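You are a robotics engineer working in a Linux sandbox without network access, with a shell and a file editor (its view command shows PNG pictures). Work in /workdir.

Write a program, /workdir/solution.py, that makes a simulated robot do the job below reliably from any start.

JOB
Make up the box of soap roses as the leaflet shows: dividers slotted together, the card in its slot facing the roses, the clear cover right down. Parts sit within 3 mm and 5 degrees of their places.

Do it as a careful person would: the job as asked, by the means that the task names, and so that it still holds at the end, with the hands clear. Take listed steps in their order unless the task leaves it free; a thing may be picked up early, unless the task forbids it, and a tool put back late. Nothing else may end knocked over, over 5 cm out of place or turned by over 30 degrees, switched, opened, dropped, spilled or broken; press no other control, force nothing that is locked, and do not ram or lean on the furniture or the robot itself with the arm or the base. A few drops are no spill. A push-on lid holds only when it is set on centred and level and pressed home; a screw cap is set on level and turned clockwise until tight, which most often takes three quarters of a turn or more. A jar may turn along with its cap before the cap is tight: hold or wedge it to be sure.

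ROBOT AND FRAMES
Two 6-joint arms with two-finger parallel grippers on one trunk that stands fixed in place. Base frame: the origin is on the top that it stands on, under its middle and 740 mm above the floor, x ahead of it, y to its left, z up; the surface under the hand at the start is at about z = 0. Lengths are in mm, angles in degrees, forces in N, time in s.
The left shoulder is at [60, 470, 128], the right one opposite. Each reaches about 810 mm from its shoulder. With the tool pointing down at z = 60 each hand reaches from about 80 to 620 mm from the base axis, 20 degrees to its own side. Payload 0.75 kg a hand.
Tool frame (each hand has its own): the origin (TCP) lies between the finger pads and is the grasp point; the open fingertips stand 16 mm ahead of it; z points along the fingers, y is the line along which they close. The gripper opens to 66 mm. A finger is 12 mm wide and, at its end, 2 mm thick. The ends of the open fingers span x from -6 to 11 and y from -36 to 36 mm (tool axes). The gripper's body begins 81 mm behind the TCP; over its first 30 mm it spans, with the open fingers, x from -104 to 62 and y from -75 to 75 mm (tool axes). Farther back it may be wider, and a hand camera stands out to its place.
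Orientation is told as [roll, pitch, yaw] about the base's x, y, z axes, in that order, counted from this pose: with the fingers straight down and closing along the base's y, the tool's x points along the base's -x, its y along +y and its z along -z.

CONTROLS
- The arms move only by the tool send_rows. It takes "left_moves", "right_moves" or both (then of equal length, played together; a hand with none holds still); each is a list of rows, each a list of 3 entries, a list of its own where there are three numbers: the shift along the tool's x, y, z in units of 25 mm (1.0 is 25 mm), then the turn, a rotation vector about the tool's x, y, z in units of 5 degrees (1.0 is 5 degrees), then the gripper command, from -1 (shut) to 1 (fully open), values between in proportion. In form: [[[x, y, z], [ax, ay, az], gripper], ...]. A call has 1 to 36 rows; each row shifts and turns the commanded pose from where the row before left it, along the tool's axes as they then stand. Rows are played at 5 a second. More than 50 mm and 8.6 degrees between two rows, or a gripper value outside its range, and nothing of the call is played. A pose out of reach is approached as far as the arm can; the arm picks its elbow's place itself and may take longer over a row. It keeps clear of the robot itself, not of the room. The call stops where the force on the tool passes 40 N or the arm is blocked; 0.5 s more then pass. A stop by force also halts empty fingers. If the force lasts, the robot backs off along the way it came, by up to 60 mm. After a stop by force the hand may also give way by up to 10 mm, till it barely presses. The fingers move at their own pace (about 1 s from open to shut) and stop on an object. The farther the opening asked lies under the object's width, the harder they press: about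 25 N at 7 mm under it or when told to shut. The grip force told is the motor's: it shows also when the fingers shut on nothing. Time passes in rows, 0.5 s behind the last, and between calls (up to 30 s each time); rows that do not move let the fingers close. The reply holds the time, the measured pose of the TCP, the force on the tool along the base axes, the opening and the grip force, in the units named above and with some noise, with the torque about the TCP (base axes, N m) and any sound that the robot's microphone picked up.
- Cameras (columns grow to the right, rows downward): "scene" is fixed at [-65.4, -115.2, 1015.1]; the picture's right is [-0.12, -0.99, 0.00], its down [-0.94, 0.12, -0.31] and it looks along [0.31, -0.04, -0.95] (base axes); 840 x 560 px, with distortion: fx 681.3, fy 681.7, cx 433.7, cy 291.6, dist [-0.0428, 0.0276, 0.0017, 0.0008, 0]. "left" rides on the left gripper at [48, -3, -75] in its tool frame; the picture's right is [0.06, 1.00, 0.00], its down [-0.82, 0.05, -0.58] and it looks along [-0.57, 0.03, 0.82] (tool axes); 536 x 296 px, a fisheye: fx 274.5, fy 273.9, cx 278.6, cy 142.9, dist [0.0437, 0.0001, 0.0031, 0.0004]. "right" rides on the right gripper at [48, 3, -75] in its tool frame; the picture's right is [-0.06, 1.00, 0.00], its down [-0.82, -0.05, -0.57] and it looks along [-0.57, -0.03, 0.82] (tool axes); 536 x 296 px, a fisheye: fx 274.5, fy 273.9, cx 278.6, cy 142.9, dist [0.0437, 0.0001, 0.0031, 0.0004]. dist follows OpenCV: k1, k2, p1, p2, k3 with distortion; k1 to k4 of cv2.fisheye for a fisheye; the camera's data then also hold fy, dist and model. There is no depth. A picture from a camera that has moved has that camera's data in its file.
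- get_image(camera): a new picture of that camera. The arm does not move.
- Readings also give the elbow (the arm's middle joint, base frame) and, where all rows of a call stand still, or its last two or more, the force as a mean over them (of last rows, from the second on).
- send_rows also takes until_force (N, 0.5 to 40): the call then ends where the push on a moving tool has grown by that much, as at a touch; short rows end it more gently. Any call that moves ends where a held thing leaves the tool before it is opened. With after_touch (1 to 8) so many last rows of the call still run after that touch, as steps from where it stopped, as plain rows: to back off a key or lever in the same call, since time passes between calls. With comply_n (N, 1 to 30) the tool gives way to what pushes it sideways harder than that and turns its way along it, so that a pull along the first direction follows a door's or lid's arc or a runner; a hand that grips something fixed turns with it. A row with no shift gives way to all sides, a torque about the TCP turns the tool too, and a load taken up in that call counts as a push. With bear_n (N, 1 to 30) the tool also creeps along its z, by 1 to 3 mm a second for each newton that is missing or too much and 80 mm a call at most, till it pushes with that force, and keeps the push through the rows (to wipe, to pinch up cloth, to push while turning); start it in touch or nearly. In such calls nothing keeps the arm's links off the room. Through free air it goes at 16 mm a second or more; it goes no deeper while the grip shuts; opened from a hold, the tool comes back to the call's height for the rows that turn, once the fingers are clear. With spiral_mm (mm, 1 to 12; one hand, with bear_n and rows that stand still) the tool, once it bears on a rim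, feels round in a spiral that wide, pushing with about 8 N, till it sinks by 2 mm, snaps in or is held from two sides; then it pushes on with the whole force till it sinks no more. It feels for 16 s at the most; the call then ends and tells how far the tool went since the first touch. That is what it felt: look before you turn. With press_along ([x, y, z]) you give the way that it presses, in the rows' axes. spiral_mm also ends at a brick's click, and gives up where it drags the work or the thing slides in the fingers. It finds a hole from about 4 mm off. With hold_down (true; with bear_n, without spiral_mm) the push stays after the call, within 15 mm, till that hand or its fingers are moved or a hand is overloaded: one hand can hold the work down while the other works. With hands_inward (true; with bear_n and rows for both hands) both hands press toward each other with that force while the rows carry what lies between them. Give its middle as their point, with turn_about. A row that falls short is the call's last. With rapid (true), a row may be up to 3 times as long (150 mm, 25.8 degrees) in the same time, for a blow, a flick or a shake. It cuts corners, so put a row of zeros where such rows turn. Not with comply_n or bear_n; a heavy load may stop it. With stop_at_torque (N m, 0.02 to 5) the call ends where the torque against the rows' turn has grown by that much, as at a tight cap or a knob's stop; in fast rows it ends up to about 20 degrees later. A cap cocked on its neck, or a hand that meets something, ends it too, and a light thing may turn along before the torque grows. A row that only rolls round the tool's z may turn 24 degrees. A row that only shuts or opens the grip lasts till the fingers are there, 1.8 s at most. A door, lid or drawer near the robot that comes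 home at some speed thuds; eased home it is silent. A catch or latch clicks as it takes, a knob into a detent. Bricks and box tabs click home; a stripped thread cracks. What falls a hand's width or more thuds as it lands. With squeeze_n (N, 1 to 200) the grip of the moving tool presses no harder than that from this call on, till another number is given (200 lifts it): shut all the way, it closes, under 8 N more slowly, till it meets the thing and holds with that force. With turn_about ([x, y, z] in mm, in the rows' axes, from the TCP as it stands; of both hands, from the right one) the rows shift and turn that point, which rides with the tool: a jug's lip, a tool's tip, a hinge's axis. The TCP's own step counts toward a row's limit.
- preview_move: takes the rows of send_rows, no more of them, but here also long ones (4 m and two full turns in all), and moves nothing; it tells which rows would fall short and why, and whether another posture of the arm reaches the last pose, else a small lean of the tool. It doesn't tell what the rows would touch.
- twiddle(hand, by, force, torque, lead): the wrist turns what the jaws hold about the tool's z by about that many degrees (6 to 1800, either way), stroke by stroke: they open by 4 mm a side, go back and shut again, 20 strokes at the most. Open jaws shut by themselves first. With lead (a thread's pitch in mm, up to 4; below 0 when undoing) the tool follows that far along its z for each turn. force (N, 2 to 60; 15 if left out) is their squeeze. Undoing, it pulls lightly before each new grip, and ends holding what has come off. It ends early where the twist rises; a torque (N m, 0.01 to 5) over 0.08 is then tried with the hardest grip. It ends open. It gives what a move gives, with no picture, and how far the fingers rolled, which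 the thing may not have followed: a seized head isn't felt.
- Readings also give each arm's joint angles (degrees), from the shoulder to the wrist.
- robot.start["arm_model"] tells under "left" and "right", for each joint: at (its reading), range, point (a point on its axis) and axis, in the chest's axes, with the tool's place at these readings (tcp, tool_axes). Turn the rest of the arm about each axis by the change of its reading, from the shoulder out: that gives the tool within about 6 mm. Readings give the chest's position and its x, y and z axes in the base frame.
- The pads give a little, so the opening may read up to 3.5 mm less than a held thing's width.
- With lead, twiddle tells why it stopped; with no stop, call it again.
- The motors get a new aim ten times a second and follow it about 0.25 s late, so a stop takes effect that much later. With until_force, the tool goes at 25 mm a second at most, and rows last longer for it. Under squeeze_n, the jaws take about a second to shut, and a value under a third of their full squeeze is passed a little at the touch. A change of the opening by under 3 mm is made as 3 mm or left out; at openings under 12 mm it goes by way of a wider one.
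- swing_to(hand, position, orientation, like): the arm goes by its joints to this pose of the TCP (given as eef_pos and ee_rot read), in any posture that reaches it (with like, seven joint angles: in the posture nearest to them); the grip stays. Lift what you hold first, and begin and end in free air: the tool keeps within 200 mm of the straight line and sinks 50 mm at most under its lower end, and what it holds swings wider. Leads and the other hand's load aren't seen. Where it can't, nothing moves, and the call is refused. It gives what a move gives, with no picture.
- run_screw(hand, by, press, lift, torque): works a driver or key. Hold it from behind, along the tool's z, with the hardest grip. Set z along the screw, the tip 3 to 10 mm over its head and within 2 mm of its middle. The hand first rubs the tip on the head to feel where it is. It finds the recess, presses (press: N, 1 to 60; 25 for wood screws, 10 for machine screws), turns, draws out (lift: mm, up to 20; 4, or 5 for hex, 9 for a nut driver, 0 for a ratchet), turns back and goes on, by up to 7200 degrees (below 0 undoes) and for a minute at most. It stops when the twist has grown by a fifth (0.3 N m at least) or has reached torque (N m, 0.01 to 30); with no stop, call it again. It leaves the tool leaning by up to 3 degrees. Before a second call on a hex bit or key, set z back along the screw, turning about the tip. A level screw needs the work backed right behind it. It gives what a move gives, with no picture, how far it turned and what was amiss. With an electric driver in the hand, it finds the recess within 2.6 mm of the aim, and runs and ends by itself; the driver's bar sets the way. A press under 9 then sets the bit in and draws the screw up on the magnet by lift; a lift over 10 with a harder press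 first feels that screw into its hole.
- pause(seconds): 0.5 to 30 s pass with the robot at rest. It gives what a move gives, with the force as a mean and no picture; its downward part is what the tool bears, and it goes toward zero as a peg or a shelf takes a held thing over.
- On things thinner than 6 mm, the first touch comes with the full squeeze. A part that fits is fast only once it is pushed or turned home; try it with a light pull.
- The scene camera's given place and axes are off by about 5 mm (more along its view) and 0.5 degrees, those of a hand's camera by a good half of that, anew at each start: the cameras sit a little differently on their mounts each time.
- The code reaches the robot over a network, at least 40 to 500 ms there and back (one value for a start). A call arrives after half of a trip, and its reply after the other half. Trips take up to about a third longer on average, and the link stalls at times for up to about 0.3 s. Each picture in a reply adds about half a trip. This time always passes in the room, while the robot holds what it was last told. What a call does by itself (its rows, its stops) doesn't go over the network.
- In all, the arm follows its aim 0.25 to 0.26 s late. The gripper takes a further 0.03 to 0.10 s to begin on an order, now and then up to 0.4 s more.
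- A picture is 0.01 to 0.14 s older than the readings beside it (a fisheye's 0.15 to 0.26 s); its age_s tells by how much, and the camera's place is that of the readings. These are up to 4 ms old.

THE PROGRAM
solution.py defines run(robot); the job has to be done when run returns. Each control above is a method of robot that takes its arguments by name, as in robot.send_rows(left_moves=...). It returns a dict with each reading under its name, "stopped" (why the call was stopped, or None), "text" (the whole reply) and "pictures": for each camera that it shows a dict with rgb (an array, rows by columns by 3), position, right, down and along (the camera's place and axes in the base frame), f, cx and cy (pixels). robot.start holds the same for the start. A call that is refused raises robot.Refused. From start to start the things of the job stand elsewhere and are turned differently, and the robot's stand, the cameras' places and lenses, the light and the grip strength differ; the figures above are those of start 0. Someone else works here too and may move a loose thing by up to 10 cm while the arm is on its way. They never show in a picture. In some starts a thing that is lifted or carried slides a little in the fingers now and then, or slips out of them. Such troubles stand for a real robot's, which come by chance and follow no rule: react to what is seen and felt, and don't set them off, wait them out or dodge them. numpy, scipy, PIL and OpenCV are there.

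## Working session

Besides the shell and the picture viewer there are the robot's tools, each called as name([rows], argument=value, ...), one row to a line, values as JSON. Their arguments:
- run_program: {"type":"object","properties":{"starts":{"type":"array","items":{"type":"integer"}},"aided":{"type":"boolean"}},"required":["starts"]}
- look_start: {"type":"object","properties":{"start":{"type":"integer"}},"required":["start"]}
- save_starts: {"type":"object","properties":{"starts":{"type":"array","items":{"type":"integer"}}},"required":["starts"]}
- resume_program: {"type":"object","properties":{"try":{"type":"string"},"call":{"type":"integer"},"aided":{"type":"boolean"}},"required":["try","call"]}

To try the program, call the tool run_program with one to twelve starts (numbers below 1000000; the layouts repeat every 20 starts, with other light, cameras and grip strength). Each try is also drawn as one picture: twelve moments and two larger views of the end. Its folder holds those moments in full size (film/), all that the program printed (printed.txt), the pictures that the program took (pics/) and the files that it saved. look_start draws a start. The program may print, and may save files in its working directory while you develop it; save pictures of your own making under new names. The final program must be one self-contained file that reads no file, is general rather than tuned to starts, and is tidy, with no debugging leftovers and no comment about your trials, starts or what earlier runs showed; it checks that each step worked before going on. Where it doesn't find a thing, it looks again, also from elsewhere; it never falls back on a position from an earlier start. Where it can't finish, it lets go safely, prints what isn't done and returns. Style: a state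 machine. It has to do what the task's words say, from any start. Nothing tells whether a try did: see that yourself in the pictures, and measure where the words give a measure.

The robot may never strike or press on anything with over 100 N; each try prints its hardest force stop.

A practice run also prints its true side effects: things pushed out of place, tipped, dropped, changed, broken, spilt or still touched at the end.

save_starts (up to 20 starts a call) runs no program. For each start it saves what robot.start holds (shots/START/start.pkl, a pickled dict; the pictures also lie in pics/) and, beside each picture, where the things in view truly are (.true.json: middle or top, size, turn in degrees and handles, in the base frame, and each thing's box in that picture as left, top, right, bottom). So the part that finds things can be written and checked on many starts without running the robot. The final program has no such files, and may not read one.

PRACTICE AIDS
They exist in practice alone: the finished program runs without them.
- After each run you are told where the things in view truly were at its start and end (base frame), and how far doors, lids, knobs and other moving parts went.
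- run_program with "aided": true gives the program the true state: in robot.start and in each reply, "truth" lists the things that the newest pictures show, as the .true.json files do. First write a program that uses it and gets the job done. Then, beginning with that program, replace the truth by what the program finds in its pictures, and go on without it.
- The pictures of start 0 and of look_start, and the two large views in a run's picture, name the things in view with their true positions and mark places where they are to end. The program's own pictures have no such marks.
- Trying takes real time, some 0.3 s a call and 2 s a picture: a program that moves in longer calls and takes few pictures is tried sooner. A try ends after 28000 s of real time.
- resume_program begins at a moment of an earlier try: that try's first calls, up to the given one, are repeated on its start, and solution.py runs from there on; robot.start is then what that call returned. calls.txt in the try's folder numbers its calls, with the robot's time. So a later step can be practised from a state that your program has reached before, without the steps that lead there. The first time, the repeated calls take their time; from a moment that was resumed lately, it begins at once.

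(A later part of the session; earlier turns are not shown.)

```bash
cd /workdir && cat src/a_geometry.py src/b_models.py src/c_vision.py
```

```text
"""Makes up the box of soap roses: dividers, card, roses and cover, in the leaflet's order.

The arms' readings are off by degrees, so every hand-camera picture is fitted to edge models of
the fingers and the parts. One Kalman filter holds the arms' errors and the parts' poses.
Lengths are in mm and angles in degrees; a pose is a 4 x 4 matrix.
"""
import collections
import contextlib
import copy
import itertools
from dataclasses import dataclass

import cv2
import numpy as np
from scipy.ndimage import map_coordinates

HANDS = ("left", "right")
OTHER = {"left": "right", "right": "left"}


class Trouble(Exception):
    """A step did not work out as planned."""


class OutOfReach(Trouble):
    """An arm cannot get to where it is wanted."""


class Lost(Trouble):
    """A thing is not where it should be."""

    def __init__(self, name):
        super().__init__(f"the {name} is not where it should be")
        self.name = name


# ---------------------------------------------------------------- poses

def pose(shift=(0, 0, 0), turn=(0, 0, 0)):
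    T = np.eye(4)
    T[:3, :3] = cv2.Rodrigues(np.radians(np.array(turn, float)))[0]
    T[:3, 3] = shift
    return T


def pose6(v):
    return pose(v[:3], v[3:6])


def turn(x=0.0, y=0.0, z=0.0):
    return pose(turn=(0, 0, z)) @ pose(turn=(0, y, 0)) @ pose(turn=(x, 0, 0))


def inverse(T):
    U = np.eye(4)
    U[:3, :3] = T[:3, :3].T
    U[:3, 3] = -T[:3, :3].T @ T[:3, 3]
    return U


def apply(T, points):
    return np.asarray(points, float) @ T[:3, :3].T + T[:3, 3]


def rotation_vector(R):
    v = np.array([R[2, 1] - R[1, 2], R[0, 2] - R[2, 0], R[1, 0] - R[0, 1]]) / 2
    sine, cosine = np.linalg.norm(v), (R[0, 0] + R[1, 1] + R[2, 2] - 1) / 2
    if cosine < -0.99:
        return np.degrees(cv2.Rodrigues(np.ascontiguousarray(R[:3, :3]))[0].ravel())
    return np.degrees(v * np.arctan2(sine, cosine) / max(sine, 1e-12))


def twist(T):
    return np.r_[T[:3, 3], rotation_vector(T)]


def difference(A, B):
    """The shift and the turn, along the base axes, that take pose B to pose A."""
    return np.r_[A[:3, 3] - B[:3, 3], rotation_vector(A[:3, :3] @ B[:3, :3].T)]


def between(A, B, share):
    d = difference(B, A) * share
    T = pose(turn=d[3:]) @ A
    T[:3, 3] = A[:3, 3] + d[:3]
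    return T


def raised(T, height):
    return pose((0, 0, height)) @ T


def heading(T):
    return np.degrees(np.arctan2(T[1, 0], T[0, 0]))


def wrap(angle, period=360.0):
    return (angle + period / 2) % period - period / 2


def unit(v):
    return v / np.maximum(np.linalg.norm(v, axis=-1, keepdims=True), 1e-12)


def norm(v):
    return np.linalg.norm(v, axis=-1)


def lattice(*axes):
    return np.stack(np.meshgrid(*axes, indexing="ij"), -1).reshape(-1, len(axes)).astype(float)


def circle(radius, z, count=12):
    angles = np.arange(count) * 2 * np.pi / count
    return np.c_[radius * np.cos(angles), radius * np.sin(angles), np.full(count, z)]


DOWN = np.diag([-1.0, 1.0, -1.0, 1.0])


def tool_pose(position, yaw=0.0, lean=0.0):
    """The tool pointing down, its camera looking towards yaw, leant so that it points ahead."""
    return pose(position) @ turn(y=-lean, z=yaw) @ DOWN


def read_pose(reply, hand):
    return pose(reply[hand + "_eef_pos"]) @ turn(*reply[hand + "_ee_rot"]) @ DOWN


def frame_of(origin, axes):
    u, _, v = np.linalg.svd(np.transpose(axes))
    T = pose(origin)
    T[:3, :3] = u @ v
    return T


def camera_pose(data):
    return frame_of(data["position"], [data["right"], data["down"], data["along"]])


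class Chain:
    """An arm's six joints as the robot describes them."""
    JOINTS = [0, 1, 3, 4, 5, 6]

    def __init__(self, start, hand):
        model = start["arm_model"][hand]
        chest = frame_of(start["chest position"], start["chest axes"])
        self.zero = np.array(model["at"])[self.JOINTS]
        self.limits = np.array(model["range"])[self.JOINTS]
        self.points = apply(chest, np.array(model["point"])[self.JOINTS])
        self.axes = unit(np.array(model["axis"])[self.JOINTS] @ chest[:3, :3].T)
        self.tool = chest @ frame_of(model["tcp"], model["tool_axes"])
        self.shoulder = self.points[1]
        self.mount = inverse(read_pose(start, hand)) @ camera_pose(start["pictures"][hand])

    def frames(self, q):
        """The tool's pose, and each joint's axis and a point on it."""
        T, axes, points = np.eye(4), np.empty((6, 3)), np.empty((6, 3))
        for j, angle in enumerate(q - self.zero):
            axes[j] = T[:3, :3] @ self.axes[j]
            points[j] = T[:3, :3] @ self.points[j] + T[:3, 3]
            step = pose(turn=self.axes[j] * angle)
            step[:3, 3] = self.points[j] - step[:3, :3] @ self.points[j]
            T = T @ step
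        return T @ self.tool, axes, points

    def forward(self, q):
        return self.frames(q)[0]

    def jacobian(self, q):
        T, axes, points = self.frames(q)
        return T, np.r_[np.radians(np.cross(axes, T[:3, 3] - points)).T, axes.T]

    def solve(self, T, q):
        """The joint angles near q that give the pose T, or None."""
        q = np.array(q, float)
        for _ in range(25):
            now, J = self.jacobian(q)
            error = difference(T, now)
            if np.abs(error).max() < 2e-3:
                return q
            step = np.linalg.solve(J.T @ J + 1e-4 * np.eye(6), J.T @ error)
            q += step * min(1.0, 20 / np.abs(step).max())
        return None

    def reach(self, T):
        """The joint angles that give the pose T with the elbow up, or None."""
        q = self.zero.copy()
        for j, vector in ((0, lambda U: U[:3, 3] - self.shoulder), (5, lambda U: U[:3, 0])):
            now, axes, _ = self.frames(q)
            a, b = (np.cross(axes[j], vector(U)) for U in (now, T))
            q[j] += np.degrees(np.arctan2(np.cross(a, b) @ axes[j], a @ b))
        q = self.solve(T, q)
        return None if q is None else wrap(q)

    def leverage(self, q):
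        """The hand's lever about each joint, in units of the forearm's length."""
        T, axes, points = self.frames(q)
        arms = apply(T, (0, 0, -90)) - points
        return (arms[:, 0] * axes[:, 1] - arms[:, 1] * axes[:, 0]) / 300


# ---------------------------------------------------------------- the things and their shapes

class Shape:
    """Boxes that make up a thing, and sample points on the edges that may show as its outline."""
    roughness = 0.0

    def __init__(self, colour):
        self.colour = colour
        self.boxes, self.colours = np.empty((0, 6)), np.empty(0, "U6")
        self.points, self.tangents = np.empty((0, 3)), np.empty((0, 3))

    def box(self, a, b, colour=None):
        self.boxes = np.vstack([self.boxes, np.r_[np.minimum(a, b), np.maximum(a, b)]])
        self.colours = np.append(self.colours, colour or self.colour)

    def edge(self, a, b, step=4.0):
        a, b = np.array(a, float), np.array(b, float)
        count = max(1, round(norm(b - a) / step))
        shares = (np.arange(count) + 0.5) / count
        self.points = np.vstack([self.points, a + shares[:, None] * (b - a)])
        self.tangents = np.vstack([self.tangents, np.tile(unit(b - a), (count, 1))])

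    def ring(self, x, front, back, z, step=4.0):
        corners = [(-x, front, z), (x, front, z), (x, back, z), (-x, back, z)]
        for a, b in zip(corners, corners[1:] + corners[:1]):
            self.edge(a, b, step)

    def samples(self, eye):
        return self.points, self.tangents

    def hit(self, eye, rays):
        """For each ray, the distance to the first box that it meets, and that box's colour."""
        solid = self.colours != "clear"
        boxes, colours = self.boxes[solid], self.colours[solid]
        with np.errstate(divide="ignore", invalid="ignore"):
            a, b = (boxes[:, :3] - eye) / rays[:, None], (boxes[:, 3:] - eye) / rays[:, None]
        enter, leave = np.minimum(a, b).max(2), np.maximum(a, b).min(2)
        enter[(enter > leave) | (enter < 0)] = np.inf
        return enter.min(1), colours[enter.argmin(1)]

    def distance(self, points):
        """How far each point is from the thing; below 0 inside it."""
        out = np.maximum(self.boxes[:, :3] - points[:, None], points[:, None] - self.boxes[:, 3:])
        return (norm(np.maximum(out, 0)) + np.minimum(out.max(2), 0)).min(1)

    def underside(self):
        low, high = self.boxes[:, :3].min(0), self.boxes[:, 3:].max(0)
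        return lattice(np.linspace(low[0], high[0], 9), np.linspace(low[1], high[1], 5), [low[2]])


class Rose:
    """A rose's petals show as a ball."""
    middle, radius, roughness = np.array([0.0, 0.0, 24.0]), 22.7, 1.6

    def __init__(self, colour):
        self.colour = colour

    def samples(self, eye):
        sight = self.middle - eye
        sine = min(self.radius / norm(sight), 0.99)
        outward = circle(1, 0, 60) @ np.linalg.svd(sight[None])[2][[1, 2, 0]]
        points = self.middle + self.radius * (np.sqrt(1 - sine ** 2) * outward - sine * unit(sight))
        return points, np.cross(unit(sight), outward)

    def hit(self, eye, rays):
        sight = self.middle - eye
        along = rays @ sight
        inside = self.radius ** 2 - sight @ sight + along ** 2
        distance = np.where((inside > -1e-6) & (along > 0), along - np.sqrt(np.abs(inside)), np.inf)
        return distance, np.full(len(rays), self.colour)

    def distance(self, points):
        return norm(points - self.middle) - self.radius

    def underside(self):
        return circle(18, 0)


# The board's axes: from the middle of the long divider's clips, x along them, y towards the leaflet.
BOARD_TOP, BOARD_LOW, BOARD_HIGH = 9.0, np.array([-330, -240]), np.array([330, 30])
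LEAFLET_FOOT, LEAFLET_SLOPE = 47.0, 0.36
TALLEST = 105.0

# The tray's axes: x along its length, y towards the card's pocket, z up from its foot.
INNER, FRONT, BACK, MIDDLE, POCKET = 94.0, -66.0, 60.0, -3.0, 64.0
FLOOR, LEDGE, RIM, PITCH = 10.5, 10.0, 36.0, 63.0
COVER_TOP = 68.8


def tray_shape():
    s = Shape("black")
    s.box((-INNER, FRONT, 1), (INNER, BACK, FLOOR), "cream")
    s.box((-102, -74, 0), (102, 74, LEDGE))
    for x, y, height in ((95.7, 67.8, RIM), (97.0, 69.1, RIM - 4)):
        s.ring(x, -y, y, height)
        for side, face in ((-1, FRONT), (1, BACK)):
            s.box((-x, face, 0), (x, side * y, height))
            s.box((side * INNER, -y, 0), (side * x, y, height))
    for corner in itertools.product((-x, x), (-y, y)):
        s.edge((*corner, LEDGE + 2), (*corner, RIM - 5))
    for height in (FLOOR, RIM):
        s.ring(INNER, FRONT, BACK, height)
    for height in (0, LEDGE):
        s.ring(102, -74, 74, height, 6.0)
    guides = [((side * INNER, MIDDLE, 0), (-side, 0, 0)) for side in (-1, 1)]
    guides += [((side * PITCH / 2, y, 0), (0, way, 0)) for side in (-1, 1) for y, way in ((FRONT, 1), (BACK, -1))]
    for foot, inward in guides:
        out, across = np.array(inward) * 4.0, np.cross(inward, (0, 0, 1))
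        low, high = np.array([0, 0, FLOOR]), np.array([0, 0, RIM - 8])
        for side in (-1, 1):
            a, b = foot + across * side * 1.5, foot + across * side * 4.8
            s.box(a + low, b + out + high + (0, 0, 3))
            s.edge(a + out + low, b + out + low)
            for p in (a, b):
                s.edge(p + low + out * 0.3, p + out + low, 2.0)
                s.edge(p + out + low, p + out + high, 3.0)
    return s


def plate_shape(colour, length, thickness, height, notches=()):
    """An upright plate along x, with its foot at z = 0; notches are (x, z0, z1)."""
    s = Shape(colour)
    s.length, s.height = length, height
    x, y = length / 2, thickness / 2
    cuts = [-x] + [n[0] + side * 1.4 for n in notches for side in (-1, 1)] + [x]
    for i, (x0, x1) in enumerate(zip(cuts, cuts[1:])):
        if i % 2:
            _, z0, z1 = notches[i // 2]
            s.box((x0, -y, 0 if z0 else z1), (x1, y, z0 if z0 else height))
            for xe, ye in itertools.product((x0, x1), (-y, y)):
                s.edge((xe, ye, z0 + 3), (xe, ye, z1 - 4), 3.0)
            continue
        s.box((x0, -y, 0), (x1, y, height))
        for ye, z in itertools.product((-y, y), (0, height)):
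            s.edge((x0 + 3, ye, z), (x1 - 3, ye, z), 3.0)
    for xe in (-x, x):
        for ye in (-y, y):
            s.edge((xe, ye, 3), (xe, ye, height - 1), 2.0)
        s.edge((xe, -0.3, height), (xe, 0.3, height), 0.2)
    return s


def cover_shape():
    """The clear cover shows by its ribbon, which runs along x over the top and down both ends."""
    s = Shape("red")
    x, y, top = 100.15, 5.9, COVER_TOP
    s.box((-100, -72, 0), (100, 72, top), "clear")
    s.box((-x, -y, top - 0.2), (x, y, top))
    s.box((-37, -17, top), (37, 17, 87), "other")
    for end in (-1, 1):
        s.box((end * x, -y, 0), (end * (x - 0.2), y, top))
        s.edge((end * x, 2 - y, top), (end * x, y - 2, top), 1.5)
        for side in (-y, y):
            s.edge((end * 39, side, top), (end * (x - 2), side, top), 2.5)
            s.edge((end * x, side, 4), (end * x, side, top - 2), 3.0)
    return s


def cells(*places):
    return [pose((column * PITCH, MIDDLE + row * 32, FLOOR)) for column, row in places]


# The leaflet's steps: each kind of part, its shape, and its seats in the tray's frame.
STEPS = {
    "long divider": (plate_shape("gold", 187, 2, 28, [(side * PITCH / 2, 14, 28) for side in (-1, 1)]),
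                     [pose((0, MIDDLE, FLOOR))]),
    "short divider": (plate_shape("gold", 125, 2, 28, [(0, 0, 14)]),
                      [pose((side * PITCH / 2, MIDDLE, FLOOR), (0, 0, 90)) for side in (-1, 1)]),
    "card": (plate_shape("white", 72, 1, 58), [pose((0, POCKET, FLOOR))]),
    "pink rose": (Rose("pink"), cells((-1, 1), (1, 1), (0, -1))),
    "purple rose": (Rose("purple"), cells((0, 1), (-1, -1), (1, -1))),
    "cover": (cover_shape(), [pose((0, 0, LEDGE))]),
}
KIND = {f"{kind} {i + 1}" if len(seats) > 1 else kind: kind
        for kind, (_, seats) in STEPS.items() for i in range(len(seats))}
SHAPES = {"tray": tray_shape(), **{name: STEPS[kind][0] for name, kind in KIND.items()}}


# ---------------------------------------------------------------- the hand's shape

FINGER_TIP = np.array([2.6, 0.0, 16.0])
FULL_OPENING = 66.0

# Convex pieces of one finger, with y counted from its inner face.
FINGER_PIECES = (
    [(7.7, 0, 16), (-2.5, 0, 16), (7.7, 1.7, 16), (-2.5, 1.7, 16),
     (17, 4.5, -30.6), (-19.3, 4.7, -30.6), (17, 21.6, -30.6), (-19.3, 21.6, -30.6)],
    [(-19.3, 4.7, -30.6), (-30, 7.7, -60), (-30, 30, -60), (5, 7.7, -62), (5, 30, -62), (10, 21, -30.6)],
    [(23.6, 6, -43), (23.6, 19.5, -43), (25, 23, -50), (24, 24.5, -57), (24, 7, -57), (17, 21.6, -31),
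     (12, 26, -60), (12, 7, -60)],
    [(22, 7, -58), (22, 23, -58), (22, 27, -74), (22, 8, -74), (0, 27, -70), (0, 8, -70)])
FINGER_SKIN = np.vstack([np.linspace(FINGER_PIECES[0][:4], FINGER_PIECES[0][4:], 18).reshape(-1, 3),
                         *FINGER_PIECES[1:]])
BODY_SKIN = np.vstack([lattice(np.linspace(-110, 68, 9), np.linspace(-81, 81, 8), [-75]),
                       lattice([-110, 68], [-81, 0, 81], [-130]), lattice([48, 70], [-24, 0, 24], [-58])])


def hand_points(opening):
    finger = FINGER_SKIN + (0, opening / 2, 0)
    return np.vstack([finger, finger * (1, -1, 1), BODY_SKIN])


def hand_shape():
    """Boxes round a nearly shut hand, as it hides things from the other hand's camera."""
    s = Shape("other")
    s.box((-7, -8, 4), (11, 8, 18))
    s.box((-13, -15, -12), (15, 15, 4))
    s.box((-30, -30, -81), (28, 30, -12))
    s.box((-104, -75, -200), (62, 75, -75))
    return s


HAND_SHAPE = hand_shape()


def finger_edges(opening):
    """Points on the fingers' straight outline edges, their tangents, and the way into the finger."""
    lines = (((5.6, 0.1, 16), (-0.4, 0.1, 16), 5, (0, 1, 0)),
             ((-4.3, 0.63, 10.7), (-25.2, 6.4, -47.3), 24, (0, 1, 0)),
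             ((8.2, 2.85, 13.2), (15.2, 17.6, -21.3), 16, (-1, 0, 0)))
    points, tangents, inward = [], [], []
    for side, (a, b, count, into) in itertools.product((-1, 1), lines):
        mirror = np.array([1, side, 1])
        points.append((np.linspace(a, b, count) + (0, opening / 2, 0)) * mirror)
        tangents.append(np.tile(unit(np.subtract(b, a)) * mirror, (count, 1)))
        inward.append(np.tile(into * mirror, (count, 1)))
    return np.vstack(points), np.vstack(tangents), np.vstack(inward)


# ---------------------------------------------------------------- pictures

def ramp(value, zero, one):
    return np.clip((value - zero) / (one - zero), 0, 1).astype(np.float32)


class Picture:
    """A hand camera's picture with its fisheye model and the arm's readings at that time."""

    def __init__(self, data, hand, joints, opening):
        self.hand, self.joints, self.opening = hand, np.array(joints), opening
        self.rgb = np.asarray(data["rgb"], np.float32)
        self.size = np.array(self.rgb.shape[1::-1])
        self.focal = np.array([data["f"], data["fy"]])
        self.centre = np.array([data["cx"], data["cy"]])
        self.dist = np.asarray(data["dist"], float)
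        self.camera = None
        self.free = None
        red, green, blue = np.moveaxis(self.rgb, 2, 0)
        self.level = np.percentile(red[:len(red) // 3], 70)
        logs = np.log(cv2.GaussianBlur(self.rgb, (0, 0), 0.7) + 8)
        warm, yellow = logs[..., 0] - logs[..., 1], logs[..., 1] - logs[..., 2]
        bright = logs[..., 0] - np.log(self.level + 8)
        woody = (np.abs(warm - 0.3) < 0.15) & (np.abs(yellow - 0.42) < 0.22) & (bright > -0.7)
        wood = np.median(yellow[woody]) if woody.sum() > 2000 else 0.42
        gleam = cv2.morphologyEx(green, cv2.MORPH_TOPHAT, np.ones((13, 13), np.uint8)) - 0.15 * self.level
        self.channels = {"dark": -red, "black": 0.6 * blue - red, "white": (green + 2 * blue) / 3,
                         "gold": green - np.exp(wood) * blue + 0.35 * np.maximum(gleam, 0), "red": red - 1.25 * green}
        self.masks = {
            "gold": ramp(yellow - wood, 0.17, 0.3) * ramp(warm - 0.6 * yellow, 0.05, -0.05),
            "pink": ramp(warm, 0.16, 0.26) * ramp(warm, 1.1, 0.95) * ramp(yellow, 0.1, 0.0)
            * ramp(warm + yellow, 0.02, 0.12),
            "purple": ramp(yellow, -0.3, -0.45) * ramp(warm + yellow, 0.02, -0.1),
            "red": ramp(warm, 0.65, 0.9) * ramp(warm + yellow, 0.5, 0.7),
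            "ink": ramp(warm - yellow, 0.08, 0.2),
            "white": ramp(yellow / wood, 0.75, 0.6) * ramp(warm, 0.22, 0.16) * ramp(bright, -0.9, -0.6)}
        self.masks["script"] = cv2.dilate(self.masks["ink"], np.ones((3, 3), np.uint8))
        self.channels.update({colour: self.masks[colour] * self.level for colour in ("pink", "purple")})

    def stretch(self, angle):
        return 1 + angle ** 2 * np.polyval(self.dist[::-1], angle ** 2)

    def project(self, points):
        radius = norm(points[..., :2]) + 1e-9
        angle = np.arctan2(radius, points[..., 2])
        scale = np.minimum(angle, 1.6) * self.stretch(np.minimum(angle, 1.6)) / radius
        return points[..., :2] * scale[..., None] * self.focal + self.centre

    def rays(self, pixels):
        flat = (np.asarray(pixels, float) - self.centre) / self.focal
        radius = norm(flat) + 1e-9
        angle = radius
        for _ in range(5):
            angle = radius / self.stretch(angle)
        return np.concatenate([flat * (np.sin(angle) / radius)[..., None], np.cos(angle)[..., None]], -1)

    def inside(self, pixels, margin=3):
        return ((pixels >= margin) & (pixels <= self.size - 1 - margin)).all(-1)

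    def clear(self, pixels):
        """Which pixels lie in the picture and off the hand's own fingers."""
        column, row = np.moveaxis(np.clip(np.rint(pixels), 0, self.size - 1).astype(int), -1, 0)
        return self.inside(pixels) & self.free[row, column]

    def mask_fingers(self, mount, margin):
        mask = np.zeros(self.rgb.shape[:2], np.uint8)
        for side, piece in itertools.product((-1, 1), FINGER_PIECES):
            corners = (np.array(piece) + (0, self.opening / 2, 0)) * (1, side, 1)
            filled = np.linspace(corners[:, None], corners[None], 5).reshape(-1, 3)
            pixels = np.rint(self.project(apply(inverse(mount), filled))).astype(np.int32)
            cv2.fillConvexPoly(mask, cv2.convexHull(pixels), 1)
        disc = cv2.getStructuringElement(cv2.MORPH_ELLIPSE, (2 * margin + 1,) * 2)
        self.free = cv2.dilate(mask, disc) == 0

    def pixels(self, points):
        """Where points of the base frame show."""
        return self.project(apply(inverse(self.camera), points))

    def on_plane(self, pixels, z):
        rays = self.rays(pixels) @ self.camera[:3, :3].T
        return self.camera[:3, 3] + rays * ((z - self.camera[2, 3]) / np.minimum(rays[..., 2:], -1e-3))

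    def sample(self, points, image=None):
        """The image's values at points of the base frame, and which of these are in sight."""
        pixels = self.pixels(points)
        image = self.rgb if image is None else image
        grid = pixels.astype(np.float32).reshape(-1, pixels.shape[-2], 2)
        values = cv2.remap(image, grid, None, cv2.INTER_LINEAR, borderMode=cv2.BORDER_REPLICATE)
        return values.reshape(pixels.shape[:-1] + image.shape[2:]), self.clear(pixels)

    def find_edges(self, colour, pixels, normals, reach):
        """Along each normal, which points out of the thing: the offset and the size of the best step."""
        span = np.ceil(np.max(reach)) + 2
        steps = np.arange(-span, span + 0.1, 0.5)
        line = pixels[:, None] + normals[:, None] * steps[:, None]
        along = normals[:, None, ::-1] * (1, -1)
        spots = np.stack([line - along, line, line + along])
        profile = map_coordinates(self.channels[colour], [spots[..., 1], spots[..., 0]],
                                  order=1, mode="nearest").mean(0)
        drop, steps = profile[:, :-4] - profile[:, 4:], steps[2:-2]
        before, here, after = drop[:, :-2], drop[:, 1:-1], drop[:, 2:]
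        share = steps[1:-1] / np.reshape(reach, (-1, 1))
        peaks = (here >= before) & (here >= after) & (np.abs(share) <= 1)
        merit = np.where(peaks, here * np.exp(-0.4 * share ** 2), 0)
        at = np.arange(len(pixels)), merit.argmax(1)
        bend = np.minimum(before[at] - 2 * here[at] + after[at], -1e-6)
        offset = steps[1:-1][at[1]] + 0.25 * np.clip((before[at] - after[at]) / bend, -1, 1)
        return offset, np.where(merit[at] > 0, here[at], 0) / self.level
```

```bash
cd /workdir && cat src/d_world.py src/e_search.py
```

```text
# ---------------------------------------------------------------- the filter

ARM_SIGMA = np.r_[3, 1.5, 2, 4, 4, 3,                  # joint offsets
                  0, 0.4, 0.4, 0.4, 0.4, 0,            # sag of each joint
                  2.2, 1.8, 3.5, 0.25, 0.25, 0.25,     # camera mount
                  4, 4, 2, 0.6, 0.6, 0]                # foot of the arm
ARM_DRIFT = 0.015
JOINT_NOISE = np.array([0.04, 0.04, 0.04, 0.06, 0.06, 0.06])
STANDING = np.array([1, 1, 0.003, 0.002, 0.002, 0.6])
LEAST_STEP = {"dark": 0.13, "black": 0.04, "gold": 0.05, "white": 0.08, "red": 0.08,
              "pink": 0.3, "purple": 0.3}


class Fit:
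    """How well a thing's outline matched: counts of all its points, of those that fix its x, and its y."""

    def __init__(self, expected=np.zeros(3), matched=np.zeros(3)):
        self.expected, self.matched = expected, matched
        self.merit = matched[0] / (expected[0] + 20)

    def __add__(self, other):
        return Fit(self.expected + other.expected, self.matched + other.matched)

    @property
    def there(self):
        """Whether the thing is there; None if too little of it is in sight to tell."""
        least = self.expected * (0.5, 0.4, 0.4) + (3, -4, -4)
        return None if self.expected[0] < 20 else bool((self.matched > least).all())

    def __repr__(self):  #D
        return " ".join(f"{m:.0f}/{e:.0f}" for m, e in zip(self.matched, self.expected))  #D


class World:
    """Joint offsets, sag and camera mount of both arms, and the poses of the parts, in one filter."""

    def __init__(self, chains):
        self.chains = chains
        sizes = [(hand, len(ARM_SIGMA)) for hand in HANDS] + [(name, 6) for name in SHAPES]
        sizes += [(hand + " play", 6) for hand in HANDS]
        ends = np.cumsum([size for _, size in sizes])
        self.slots = {name: np.arange(end - size, end) for (name, size), end in zip(sizes, ends)}
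        self.x, self.P = np.zeros(ends[-1]), np.zeros((ends[-1], ends[-1]))
        for hand in HANDS:
            self.reset(hand, ARM_SIGMA)
            self.reset(hand + " play", JOINT_NOISE)
        self.joints = {hand: chains[hand].zero for hand in HANDS}
        self.anchors, self.holders = {}, {}

    def clone(self):
        twin = copy.copy(self)
        for name in ("x", "P", "joints", "anchors", "holders"):
            setattr(twin, name, copy.copy(getattr(self, name)))
        return twin

    def adopt(self, twin):
        vars(self).update(vars(twin))

    def reset(self, name, sigma):
        i = self.slots[name]
        self.x[i], self.P[i, :], self.P[:, i] = 0, 0, 0
        self.P[i, i] = np.square(sigma)

    def loosen(self, name, sigma):
        i = self.slots[name][:len(sigma)]
        self.P[i, i] += np.square(sigma)

    def sigma(self, name):
        return np.sqrt(np.abs(np.diag(self.P)[self.slots[name]]))

    def read(self, hand, T, rough):
        """Takes the joint angles from the tool's pose as read, which is told more finely than they are."""
        solved = self.chains[hand].solve(T, rough)
        self.moved(hand, rough if solved is None or np.abs(solved - rough).max() > 2 else solved)

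    def moved(self, hand, joints):
        travel = np.abs(joints - self.joints[hand])
        self.loosen(hand, ARM_DRIFT * np.sqrt(travel + travel.mean()))
        kept, play = np.exp(-travel / 0.5), self.slots[hand + " play"]
        self.x[play] *= kept
        self.P[play, :] *= kept[:, None]
        self.P[:, play] *= kept
        self.loosen(hand + " play", JOINT_NOISE * np.sqrt(1 - kept ** 2))
        self.joints[hand] = joints

    def put(self, name, T, sigma, holder=None):
        """Sets a part's pose in the frame of what it rides with."""
        self.anchors[name], self.holders[name] = T, holder
        self.reset(name, sigma)

    def forget(self, name):
        self.anchors.pop(name, None)
        self.holders.pop(name, None)

    def joint_error(self, hand, q, x=None):
        x = self.x if x is None else x
        arm = x[self.slots[hand]]
        return arm[:6] + arm[6:12] * self.chains[hand].leverage(q) + x[self.slots[hand + " play"]]

    def foot(self, hand, x=None):
        x = self.x if x is None else x
        shoulder = pose(self.chains[hand].shoulder)
        return shoulder @ pose6(x[self.slots[hand][18:]]) @ inverse(shoulder)

    def tool(self, hand, x=None, q=None):
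        q = self.joints[hand] if q is None else q
        return self.foot(hand, x) @ self.chains[hand].forward(q + self.joint_error(hand, q, x))

    def readings_for(self, hand, T, near=None):
        """The joint readings at which the tool truly has the pose T, or None."""
        chain, T = self.chains[hand], inverse(self.foot(hand)) @ T
        q = chain.reach(T) if near is None else chain.solve(T, near)
        return None if q is None else q - self.joint_error(hand, q - self.x[self.slots[hand][:6]])

    def mount(self, hand, x=None):
        x = self.x if x is None else x
        return self.chains[hand].mount @ pose6(x[self.slots[hand][12:18]])

    def grip(self, name, x=None):
        x = self.x if x is None else x
        return self.anchors[name] @ pose6(x[self.slots[name]])

    def frame(self, holder, x=None):
        """The pose of what a part rides with: a hand, the tray, or the table (None)."""
        return np.eye(4) if not holder else self.tool(holder, x) if holder in HANDS else self.grip(holder, x)

    def pose(self, name):
        return self.frame(self.holders[name]) @ self.grip(name)

    def in_camera(self, hand, names, x):
        """The poses of the named parts (None: the hand's own tool) in that hand's camera frame."""
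        frames = {h: self.frame(h, x) for h in {hand} | {self.holders[name] for name in names if name}}
        camera = inverse(frames[hand] @ self.mount(hand, x))
        return {name: camera @ frames[self.holders[name]] @ self.grip(name, x) if name
                else camera @ frames[hand] for name in names}

    def register(self, picture):
        hand = picture.hand
        picture.camera = self.tool(hand, q=picture.joints) @ self.mount(hand)
        picture.mask_fingers(self.mount(hand), 3 if self.sigma(hand)[12:15].max() < 1 else 12)

    def cast(self, hand, poses, rays):
        """Distance and colour name of the first known thing along rays in the camera frame."""
        depth, colours = np.full(len(rays), np.inf), np.full(len(rays), "", "U6")
        solids = [(T, SHAPES[name]) for name, T in poses.items() if name]
        camera = inverse(self.tool(hand) @ self.mount(hand))
        solids.append((camera @ self.tool(OTHER[hand]), HAND_SHAPE))
        for T, shape in solids:
            distance, colour = shape.hit(inverse(T)[:3, 3], rays @ T[:3, :3])
            nearer = distance < depth
            depth[nearer], colours[nearer] = distance[nearer], colour[nearer]
        return depth, colours

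    def outline(self, picture, name, poses):
        """The sample points that should show as the thing's outline, with their outward normals."""
        T = poses[name]
        if name:
            points, tangents = SHAPES[name].samples(inverse(T)[:3, 3])
        else:
            points, tangents, inward = finger_edges(picture.opening)
        seen = apply(T, points)
        pixels = picture.project(seen)
        along = picture.project(apply(T, points + 0.1 * tangents)) - pixels
        normals = unit(along)[:, ::-1] * (1, -1)
        if not name:
            into = picture.project(apply(T, points + 0.1 * inward)) - pixels
            keep = picture.inside(pixels)
            return points[keep], (normals * -np.sign((into * normals).sum(1))[:, None])[keep]
        keep = picture.clear(pixels) & (norm(along) * norm(seen) > 4)
        points, seen, pixels, normals = points[keep], seen[keep], pixels[keep], normals[keep]
        probes = pixels + normals * np.array([0, -0.4, 0.4, -1.6, 1.6])[:, None, None]
        depth, colours = self.cast(picture.hand, poses, picture.rays(probes.reshape(-1, 2)))
        depth, colours = depth.reshape(5, -1), colours.reshape(5, -1)
        own = colours == SHAPES[name].colour
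        keep = (depth[0] > norm(seen) - 1) & (own[1] != own[2]) & (own[1] == own[3]) & (own[2] == own[4])
        keep &= (colours != "other").all(0)
        return points[keep], (normals * np.where(own[1], 1, -1)[:, None])[keep]

    def fit(self, picture, names, reach=12, guess=None):
        """Refines the filter by the named parts' outlines (None: the fingers) and rates the match."""
        hand, now = picture.hand, self.joints[picture.hand]
        self.moved(hand, picture.joints)
        prior, x = self.P, self.x.copy()
        if guess is not None:
            x[self.slots[names[0]]] = twist(inverse(self.anchors[names[0]]) @ guess)
        known = [None] + list(self.anchors)
        poses = self.in_camera(hand, known, x)
        blocks = {hand} | {self.holders[n] for n in names if n and self.holders[n]}
        blocks |= {b + " play" for b in blocks if b in HANDS} | {n for n in names if n}
        slopes = {name: np.zeros((6, len(x))) for name in names}
        for i in np.concatenate([self.slots[b] for b in blocks]):
            nudged = self.in_camera(hand, names, x + 0.01 * (np.arange(len(x)) == i))
            for name in names:
                slopes[name][:, i] = twist(inverse(poses[name]) @ nudged[name]) / 0.01
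        self.register(picture)
        for limit in (reach, reach * 0.7, reach * 0.45, reach * 0.3, 2.5, 2.5):
            matches = {name: self.match(picture, name, poses, slopes[name], limit) for name in names}
            for _ in range(3):
                H, g, fits = np.zeros_like(prior), np.zeros(len(x)), {}
                for name, (points, normals, targets, scale, slack, counts, expected) in matches.items():
                    misses = ((targets - picture.project(apply(poses[name], points))) * normals).sum(1)
                    J = edge_slopes(picture, poses[name], points, normals) @ slopes[name]
                    weights = 1 / (1 + (misses / scale) ** 2) ** 2 / scale ** 2 / max(1, len(points) / 100)
                    H += J.T @ (J * weights[:, None])
                    g += J.T @ (weights * (misses + J @ (x - self.x)))
                    fits[name] = Fit(expected, counts[np.abs(misses) < slack].sum(0))
                P = np.linalg.solve(np.eye(len(x)) + prior @ H, prior)
                x = self.x + P @ g
                poses = self.in_camera(hand, known, x)
        self.x, self.P = x, (P + P.T) / 2
        self.register(picture)
        self.moved(hand, now)
        return fits

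    def find_mount(self, pictures):
        """Finds how a camera sits on its hand by where the open fingers show in its first pictures."""
        hand, scores = pictures[0].hand, 0
        shifts = lattice(*[np.arange(-half, half + 0.1, 0.6) for half in (7.2, 6, 10.8)])
        poses = self.in_camera(hand, [None], self.x)
        for picture in pictures:
            points, normals = self.outline(picture, None, poses)
            pixels = picture.project(apply(poses[None], points) - shifts[:, None]).astype(np.float32)
            logs = np.log(cv2.GaussianBlur(picture.rgb[..., 0], (0, 0), 1) + 10)
            outer, inner = (cv2.remap(logs, pixels + np.float32(side * normals), None, cv2.INTER_LINEAR,
                                      borderMode=cv2.BORDER_REPLICATE) for side in (2, -2))
            scores = scores + np.clip(outer - inner, -0.5, 0.5).sum(1)
        place = self.slots[hand][12:15]
        self.x[place], self.P[place, place] = shifts[scores.argmax()], 0.7 ** 2
        return sum((self.fit(picture, [None], 6)[None] for picture in pictures), Fit())

    def choose(self, pictures, name, candidates, sigma):
        """Adopts the candidate pose whose outline suits the pictures best; returns its fits."""
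        trials = []
        for T in candidates:
            twin = self.clone()
            twin.put(name, T, sigma)
            trials.append((sum((twin.fit(picture, [name], 16)[name] for picture in pictures), Fit()), twin))
        trials.sort(key=lambda trial: -trial[0].merit)
        self.adopt(trials[0][1])
        return [fit for fit, _ in trials]

    def match(self, picture, name, poses, slopes, limit):
        """Outline points with the picture's edges next to them, how far to trust these, and their counts."""
        points, normals = self.outline(picture, name, poses)
        seen = apply(poses[name], points)
        pixels = picture.project(seen)
        if not len(points):
            return points, normals, pixels, np.ones(0), 1, np.zeros((0, 3)), np.zeros(3)
        colour, roughness = (SHAPES[name].colour, SHAPES[name].roughness) if name else ("dark", 0)
        slack = max(1.2, 1.5 * roughness * picture.focal[0] / norm(seen).mean())
        own = edge_slopes(picture, poses[name], points, normals)
        counts, J = np.c_[np.ones(len(own)), unit(own[:, :2]) ** 2], own @ slopes
        reach = np.clip(np.minimum(3 * np.sqrt(((J @ self.P) * J).sum(1)), limit), 2.2 * slack, None)
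        offsets, steps = picture.find_edges(colour, pixels, normals, reach)
        found = steps > LEAST_STEP[colour]
        targets = pixels + normals * offsets[:, None]
        scale = np.maximum(0.7, (reach - 1.5) * 0.7)
        return points[found], normals[found], targets[found], scale[found], slack, counts[found], counts.sum(0)


def edge_slopes(picture, T, points, normals):
    """How far each outline point moves along its normal for a small twist of the thing."""
    pixels = picture.project(apply(T, points))
    moves = np.stack([picture.project(apply(T, points + 0.01 * axis)) - pixels for axis in np.eye(3)], 2)
    shift = np.einsum("nk,nkj->nj", normals, moves) / 0.01
    return np.c_[shift, np.radians(np.cross(points, shift))]


# ---------------------------------------------------------------- finding things

def plan_grid(centre, half, step):
    """A square of points on a level plane."""
    u = np.arange(-half, half + step / 2, step)
    return np.stack(np.meshgrid(u, u, [0.0], indexing="ij"), -1)[:, :, 0] + centre


def search_tray(picture, centre, half=300):
    """The best match for the tray's dark rim: its score and its pose, which may be turned round."""
    step = 3.0
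    grid = plan_grid((centre[0], centre[1], BOARD_TOP + RIM - 2), half, step)
    rgb, seen = picture.sample(grid)
    value = rgb.max(2)
    dark = np.clip((0.55 - value / np.percentile(value[seen], 70)) / 0.15, 0, 1) * seen
    dark = dark.astype(np.float32)
    rim = (cv2.dilate(dark, np.ones((3, 3), np.uint8)) - 0.55) * seen
    light = (0.35 - dark) * seen
    patch, best = plan_grid((0, 0, 0), 150, step), (-np.inf, None)
    for yaw in np.arange(0, 180, 3.0):
        local = apply(turn(z=-yaw), patch)
        out = np.maximum(np.abs(local[..., 0]) - 94, np.abs(local[..., 1]) - 66)
        score = 0
        for image, area in ((rim, np.abs(out) < 2), (light, (out < -14) & (out > -40)),
                            (light, (out > 16) & (out < 26))):
            weight = 2.0 if image is rim else 0.7
            score = score + weight * cv2.filter2D(image.astype(np.float32), -1, area / area.sum(),
                                                  borderType=cv2.BORDER_CONSTANT)
        at = np.unravel_index(score.argmax(), score.shape)
        if score[at] > best[0]:
            best = score[at], pose((*grid[at][:2], BOARD_TOP), (0, 0, yaw))
    return best


class Pattern:
    """Groups of points of a standing thing that have a colour (weight above 0) or lack it."""

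    def __init__(self, colour, height, period, groups, faces=()):
        self.colour, self.height, self.period, self.groups = colour, height, period, groups
        self.faces = faces      # of a plate: the sides along its y from which it can be told

    def worth(self, picture, places):
        """How much a picture counts for each place: a plate cannot be told edge-on."""
        sight = unit(picture.camera[:3, 3] - np.c_[places[:, :2], np.full(len(places), BOARD_TOP + self.height)])
        yaws = np.radians(places[:, 2:])
        facing = np.cos(yaws) * sight[:, 1:2] - np.sin(yaws) * sight[:, :1]
        return sum(ramp(side * facing, 0.15, 0.3) for side in self.faces) if self.faces else 1

    def rate(self, pictures, places):
        """For places (x, y, yaw), the evidence from -1 to 1; what is out of sight counts as 0."""
        cos, sin = np.cos(np.radians(places[:, 2:])), np.sin(np.radians(places[:, 2:]))
        total, worths = 0, [self.worth(picture, places) for picture in pictures]
        for colour, weight, (x, y, z) in ((c, w, p.T) for c, w, p in self.groups):
            points = np.stack(np.broadcast_arrays(places[:, :1] + cos * x - sin * y,
                                                  places[:, 1:2] + sin * x + cos * y, BOARD_TOP + z), -1)
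            samples = [picture.sample(points, picture.masks[colour]) for picture in pictures]
            voices = [seen * worth for (_, seen), worth in zip(samples, worths)]
            votes = sum((2 * values - 1) * voice for (values, _), voice in zip(samples, voices))
            total = total + weight * (votes / np.maximum(1, sum(voices))).mean(1)
        return total / sum(abs(weight) for _, weight, _ in self.groups)

    def search(self, pictures, allowed, count=1, apart=35):
        """The best places, as (rating, pose), among those whose middle is allowed."""
        seeds = np.vstack([p.on_plane(np.argwhere((p.masks[self.colour] > 0.6) & p.free)[:, ::-1],
                                      BOARD_TOP + self.height) for p in pictures])
        seeds = np.unique(np.rint(seeds[:, :2] / 5), axis=0) * 5
        seeds = seeds[allowed(seeds)]
        yaws = np.arange(0, self.period, 6.0)
        seeds = seeds[::len(seeds) * len(yaws) // 30000 + 1]
        places = np.c_[np.repeat(seeds, len(yaws), 0), np.tile(yaws, len(seeds))]
        ratings, found = self.rate(pictures, places) if len(places) else [], []
        while len(places) and len(found) < count + 2:
            best = places[ratings.argmax()]
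            for step in (2.0, 0.7):
                near = best + lattice(*[np.arange(-3, 4) * step] * 2, np.arange(-2, 3) * step)
                close = self.rate(pictures, near)
                best = near[close > close.max() - 0.01].mean(0)
            found.append((close.max(), pose((*best[:2], BOARD_TOP), (0, 0, best[2]))))
            far = norm(places[:, :2] - best[:2]) > apart
            places, ratings = places[far], ratings[far]
        return sorted(found, key=lambda hit: -hit[0])[:count]


def divider_pattern(length):
    along, end = np.linspace(-1, 1, 10) * (length / 2 - 5), length / 2
    return Pattern("gold", 17, 180, [
        ("gold", 3, lattice(along, [0], [13, 23])),
        ("gold", 1, lattice([5 - end, end - 5], [0], [7, 15, 23])),
        ("gold", -1, lattice(along[::2], [0], [-9, 38])),
        ("gold", -1.5, lattice([-end - 6, end + 6, -end - 16, end + 16], [0], [15]))], (-1, 1))


def rose_pattern(colour):
    return Pattern(colour, 26, 1, [(colour, 2, np.r_[circle(17, 26), circle(8, 34, 6)]),
                                   (colour, -1, circle(33, 26))])


PATTERNS = {
    "long divider": divider_pattern(187),
    "short divider": divider_pattern(125),
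    "card": Pattern("ink", 23, 360, [
        ("script", 1, lattice([-2, 2], [0], [21, 25])),
        ("script", 1, lattice([-16, -8, 8, 16], [0], [46])),
        ("ink", -1, np.r_[lattice([-28, -14, 14, 28], [0], [16, 24, 33]), lattice([-28, 28], [0], [46])]),
        ("ink", -1, lattice([0], [0], [8, 35])),
        ("white", 2, lattice([-28, -14, 14, 28], [0], [16, 25, 34])),
        ("white", -1, np.r_[lattice([-43, 43], [0], [8, 20]), lattice([-25, 0, 25], [0], [-8])])], (-1,)),
    "pink rose": rose_pattern("pink"),
    "purple rose": rose_pattern("purple"),
    "cover": Pattern("red", COVER_TOP + 8, 180, [
        ("red", 3, lattice([-90, -75, -60, -45, 45, 60, 75, 90], [0], [COVER_TOP])),
        ("red", 1, lattice([-26, 26], [-9, 9], [COVER_TOP + 10])),
        ("red", -1, lattice([-80, -60, 60, 80], [-14, 14], [COVER_TOP])),
        ("red", -0.5, lattice([-115, 115], [0], [COVER_TOP + 3]))]),
}
```

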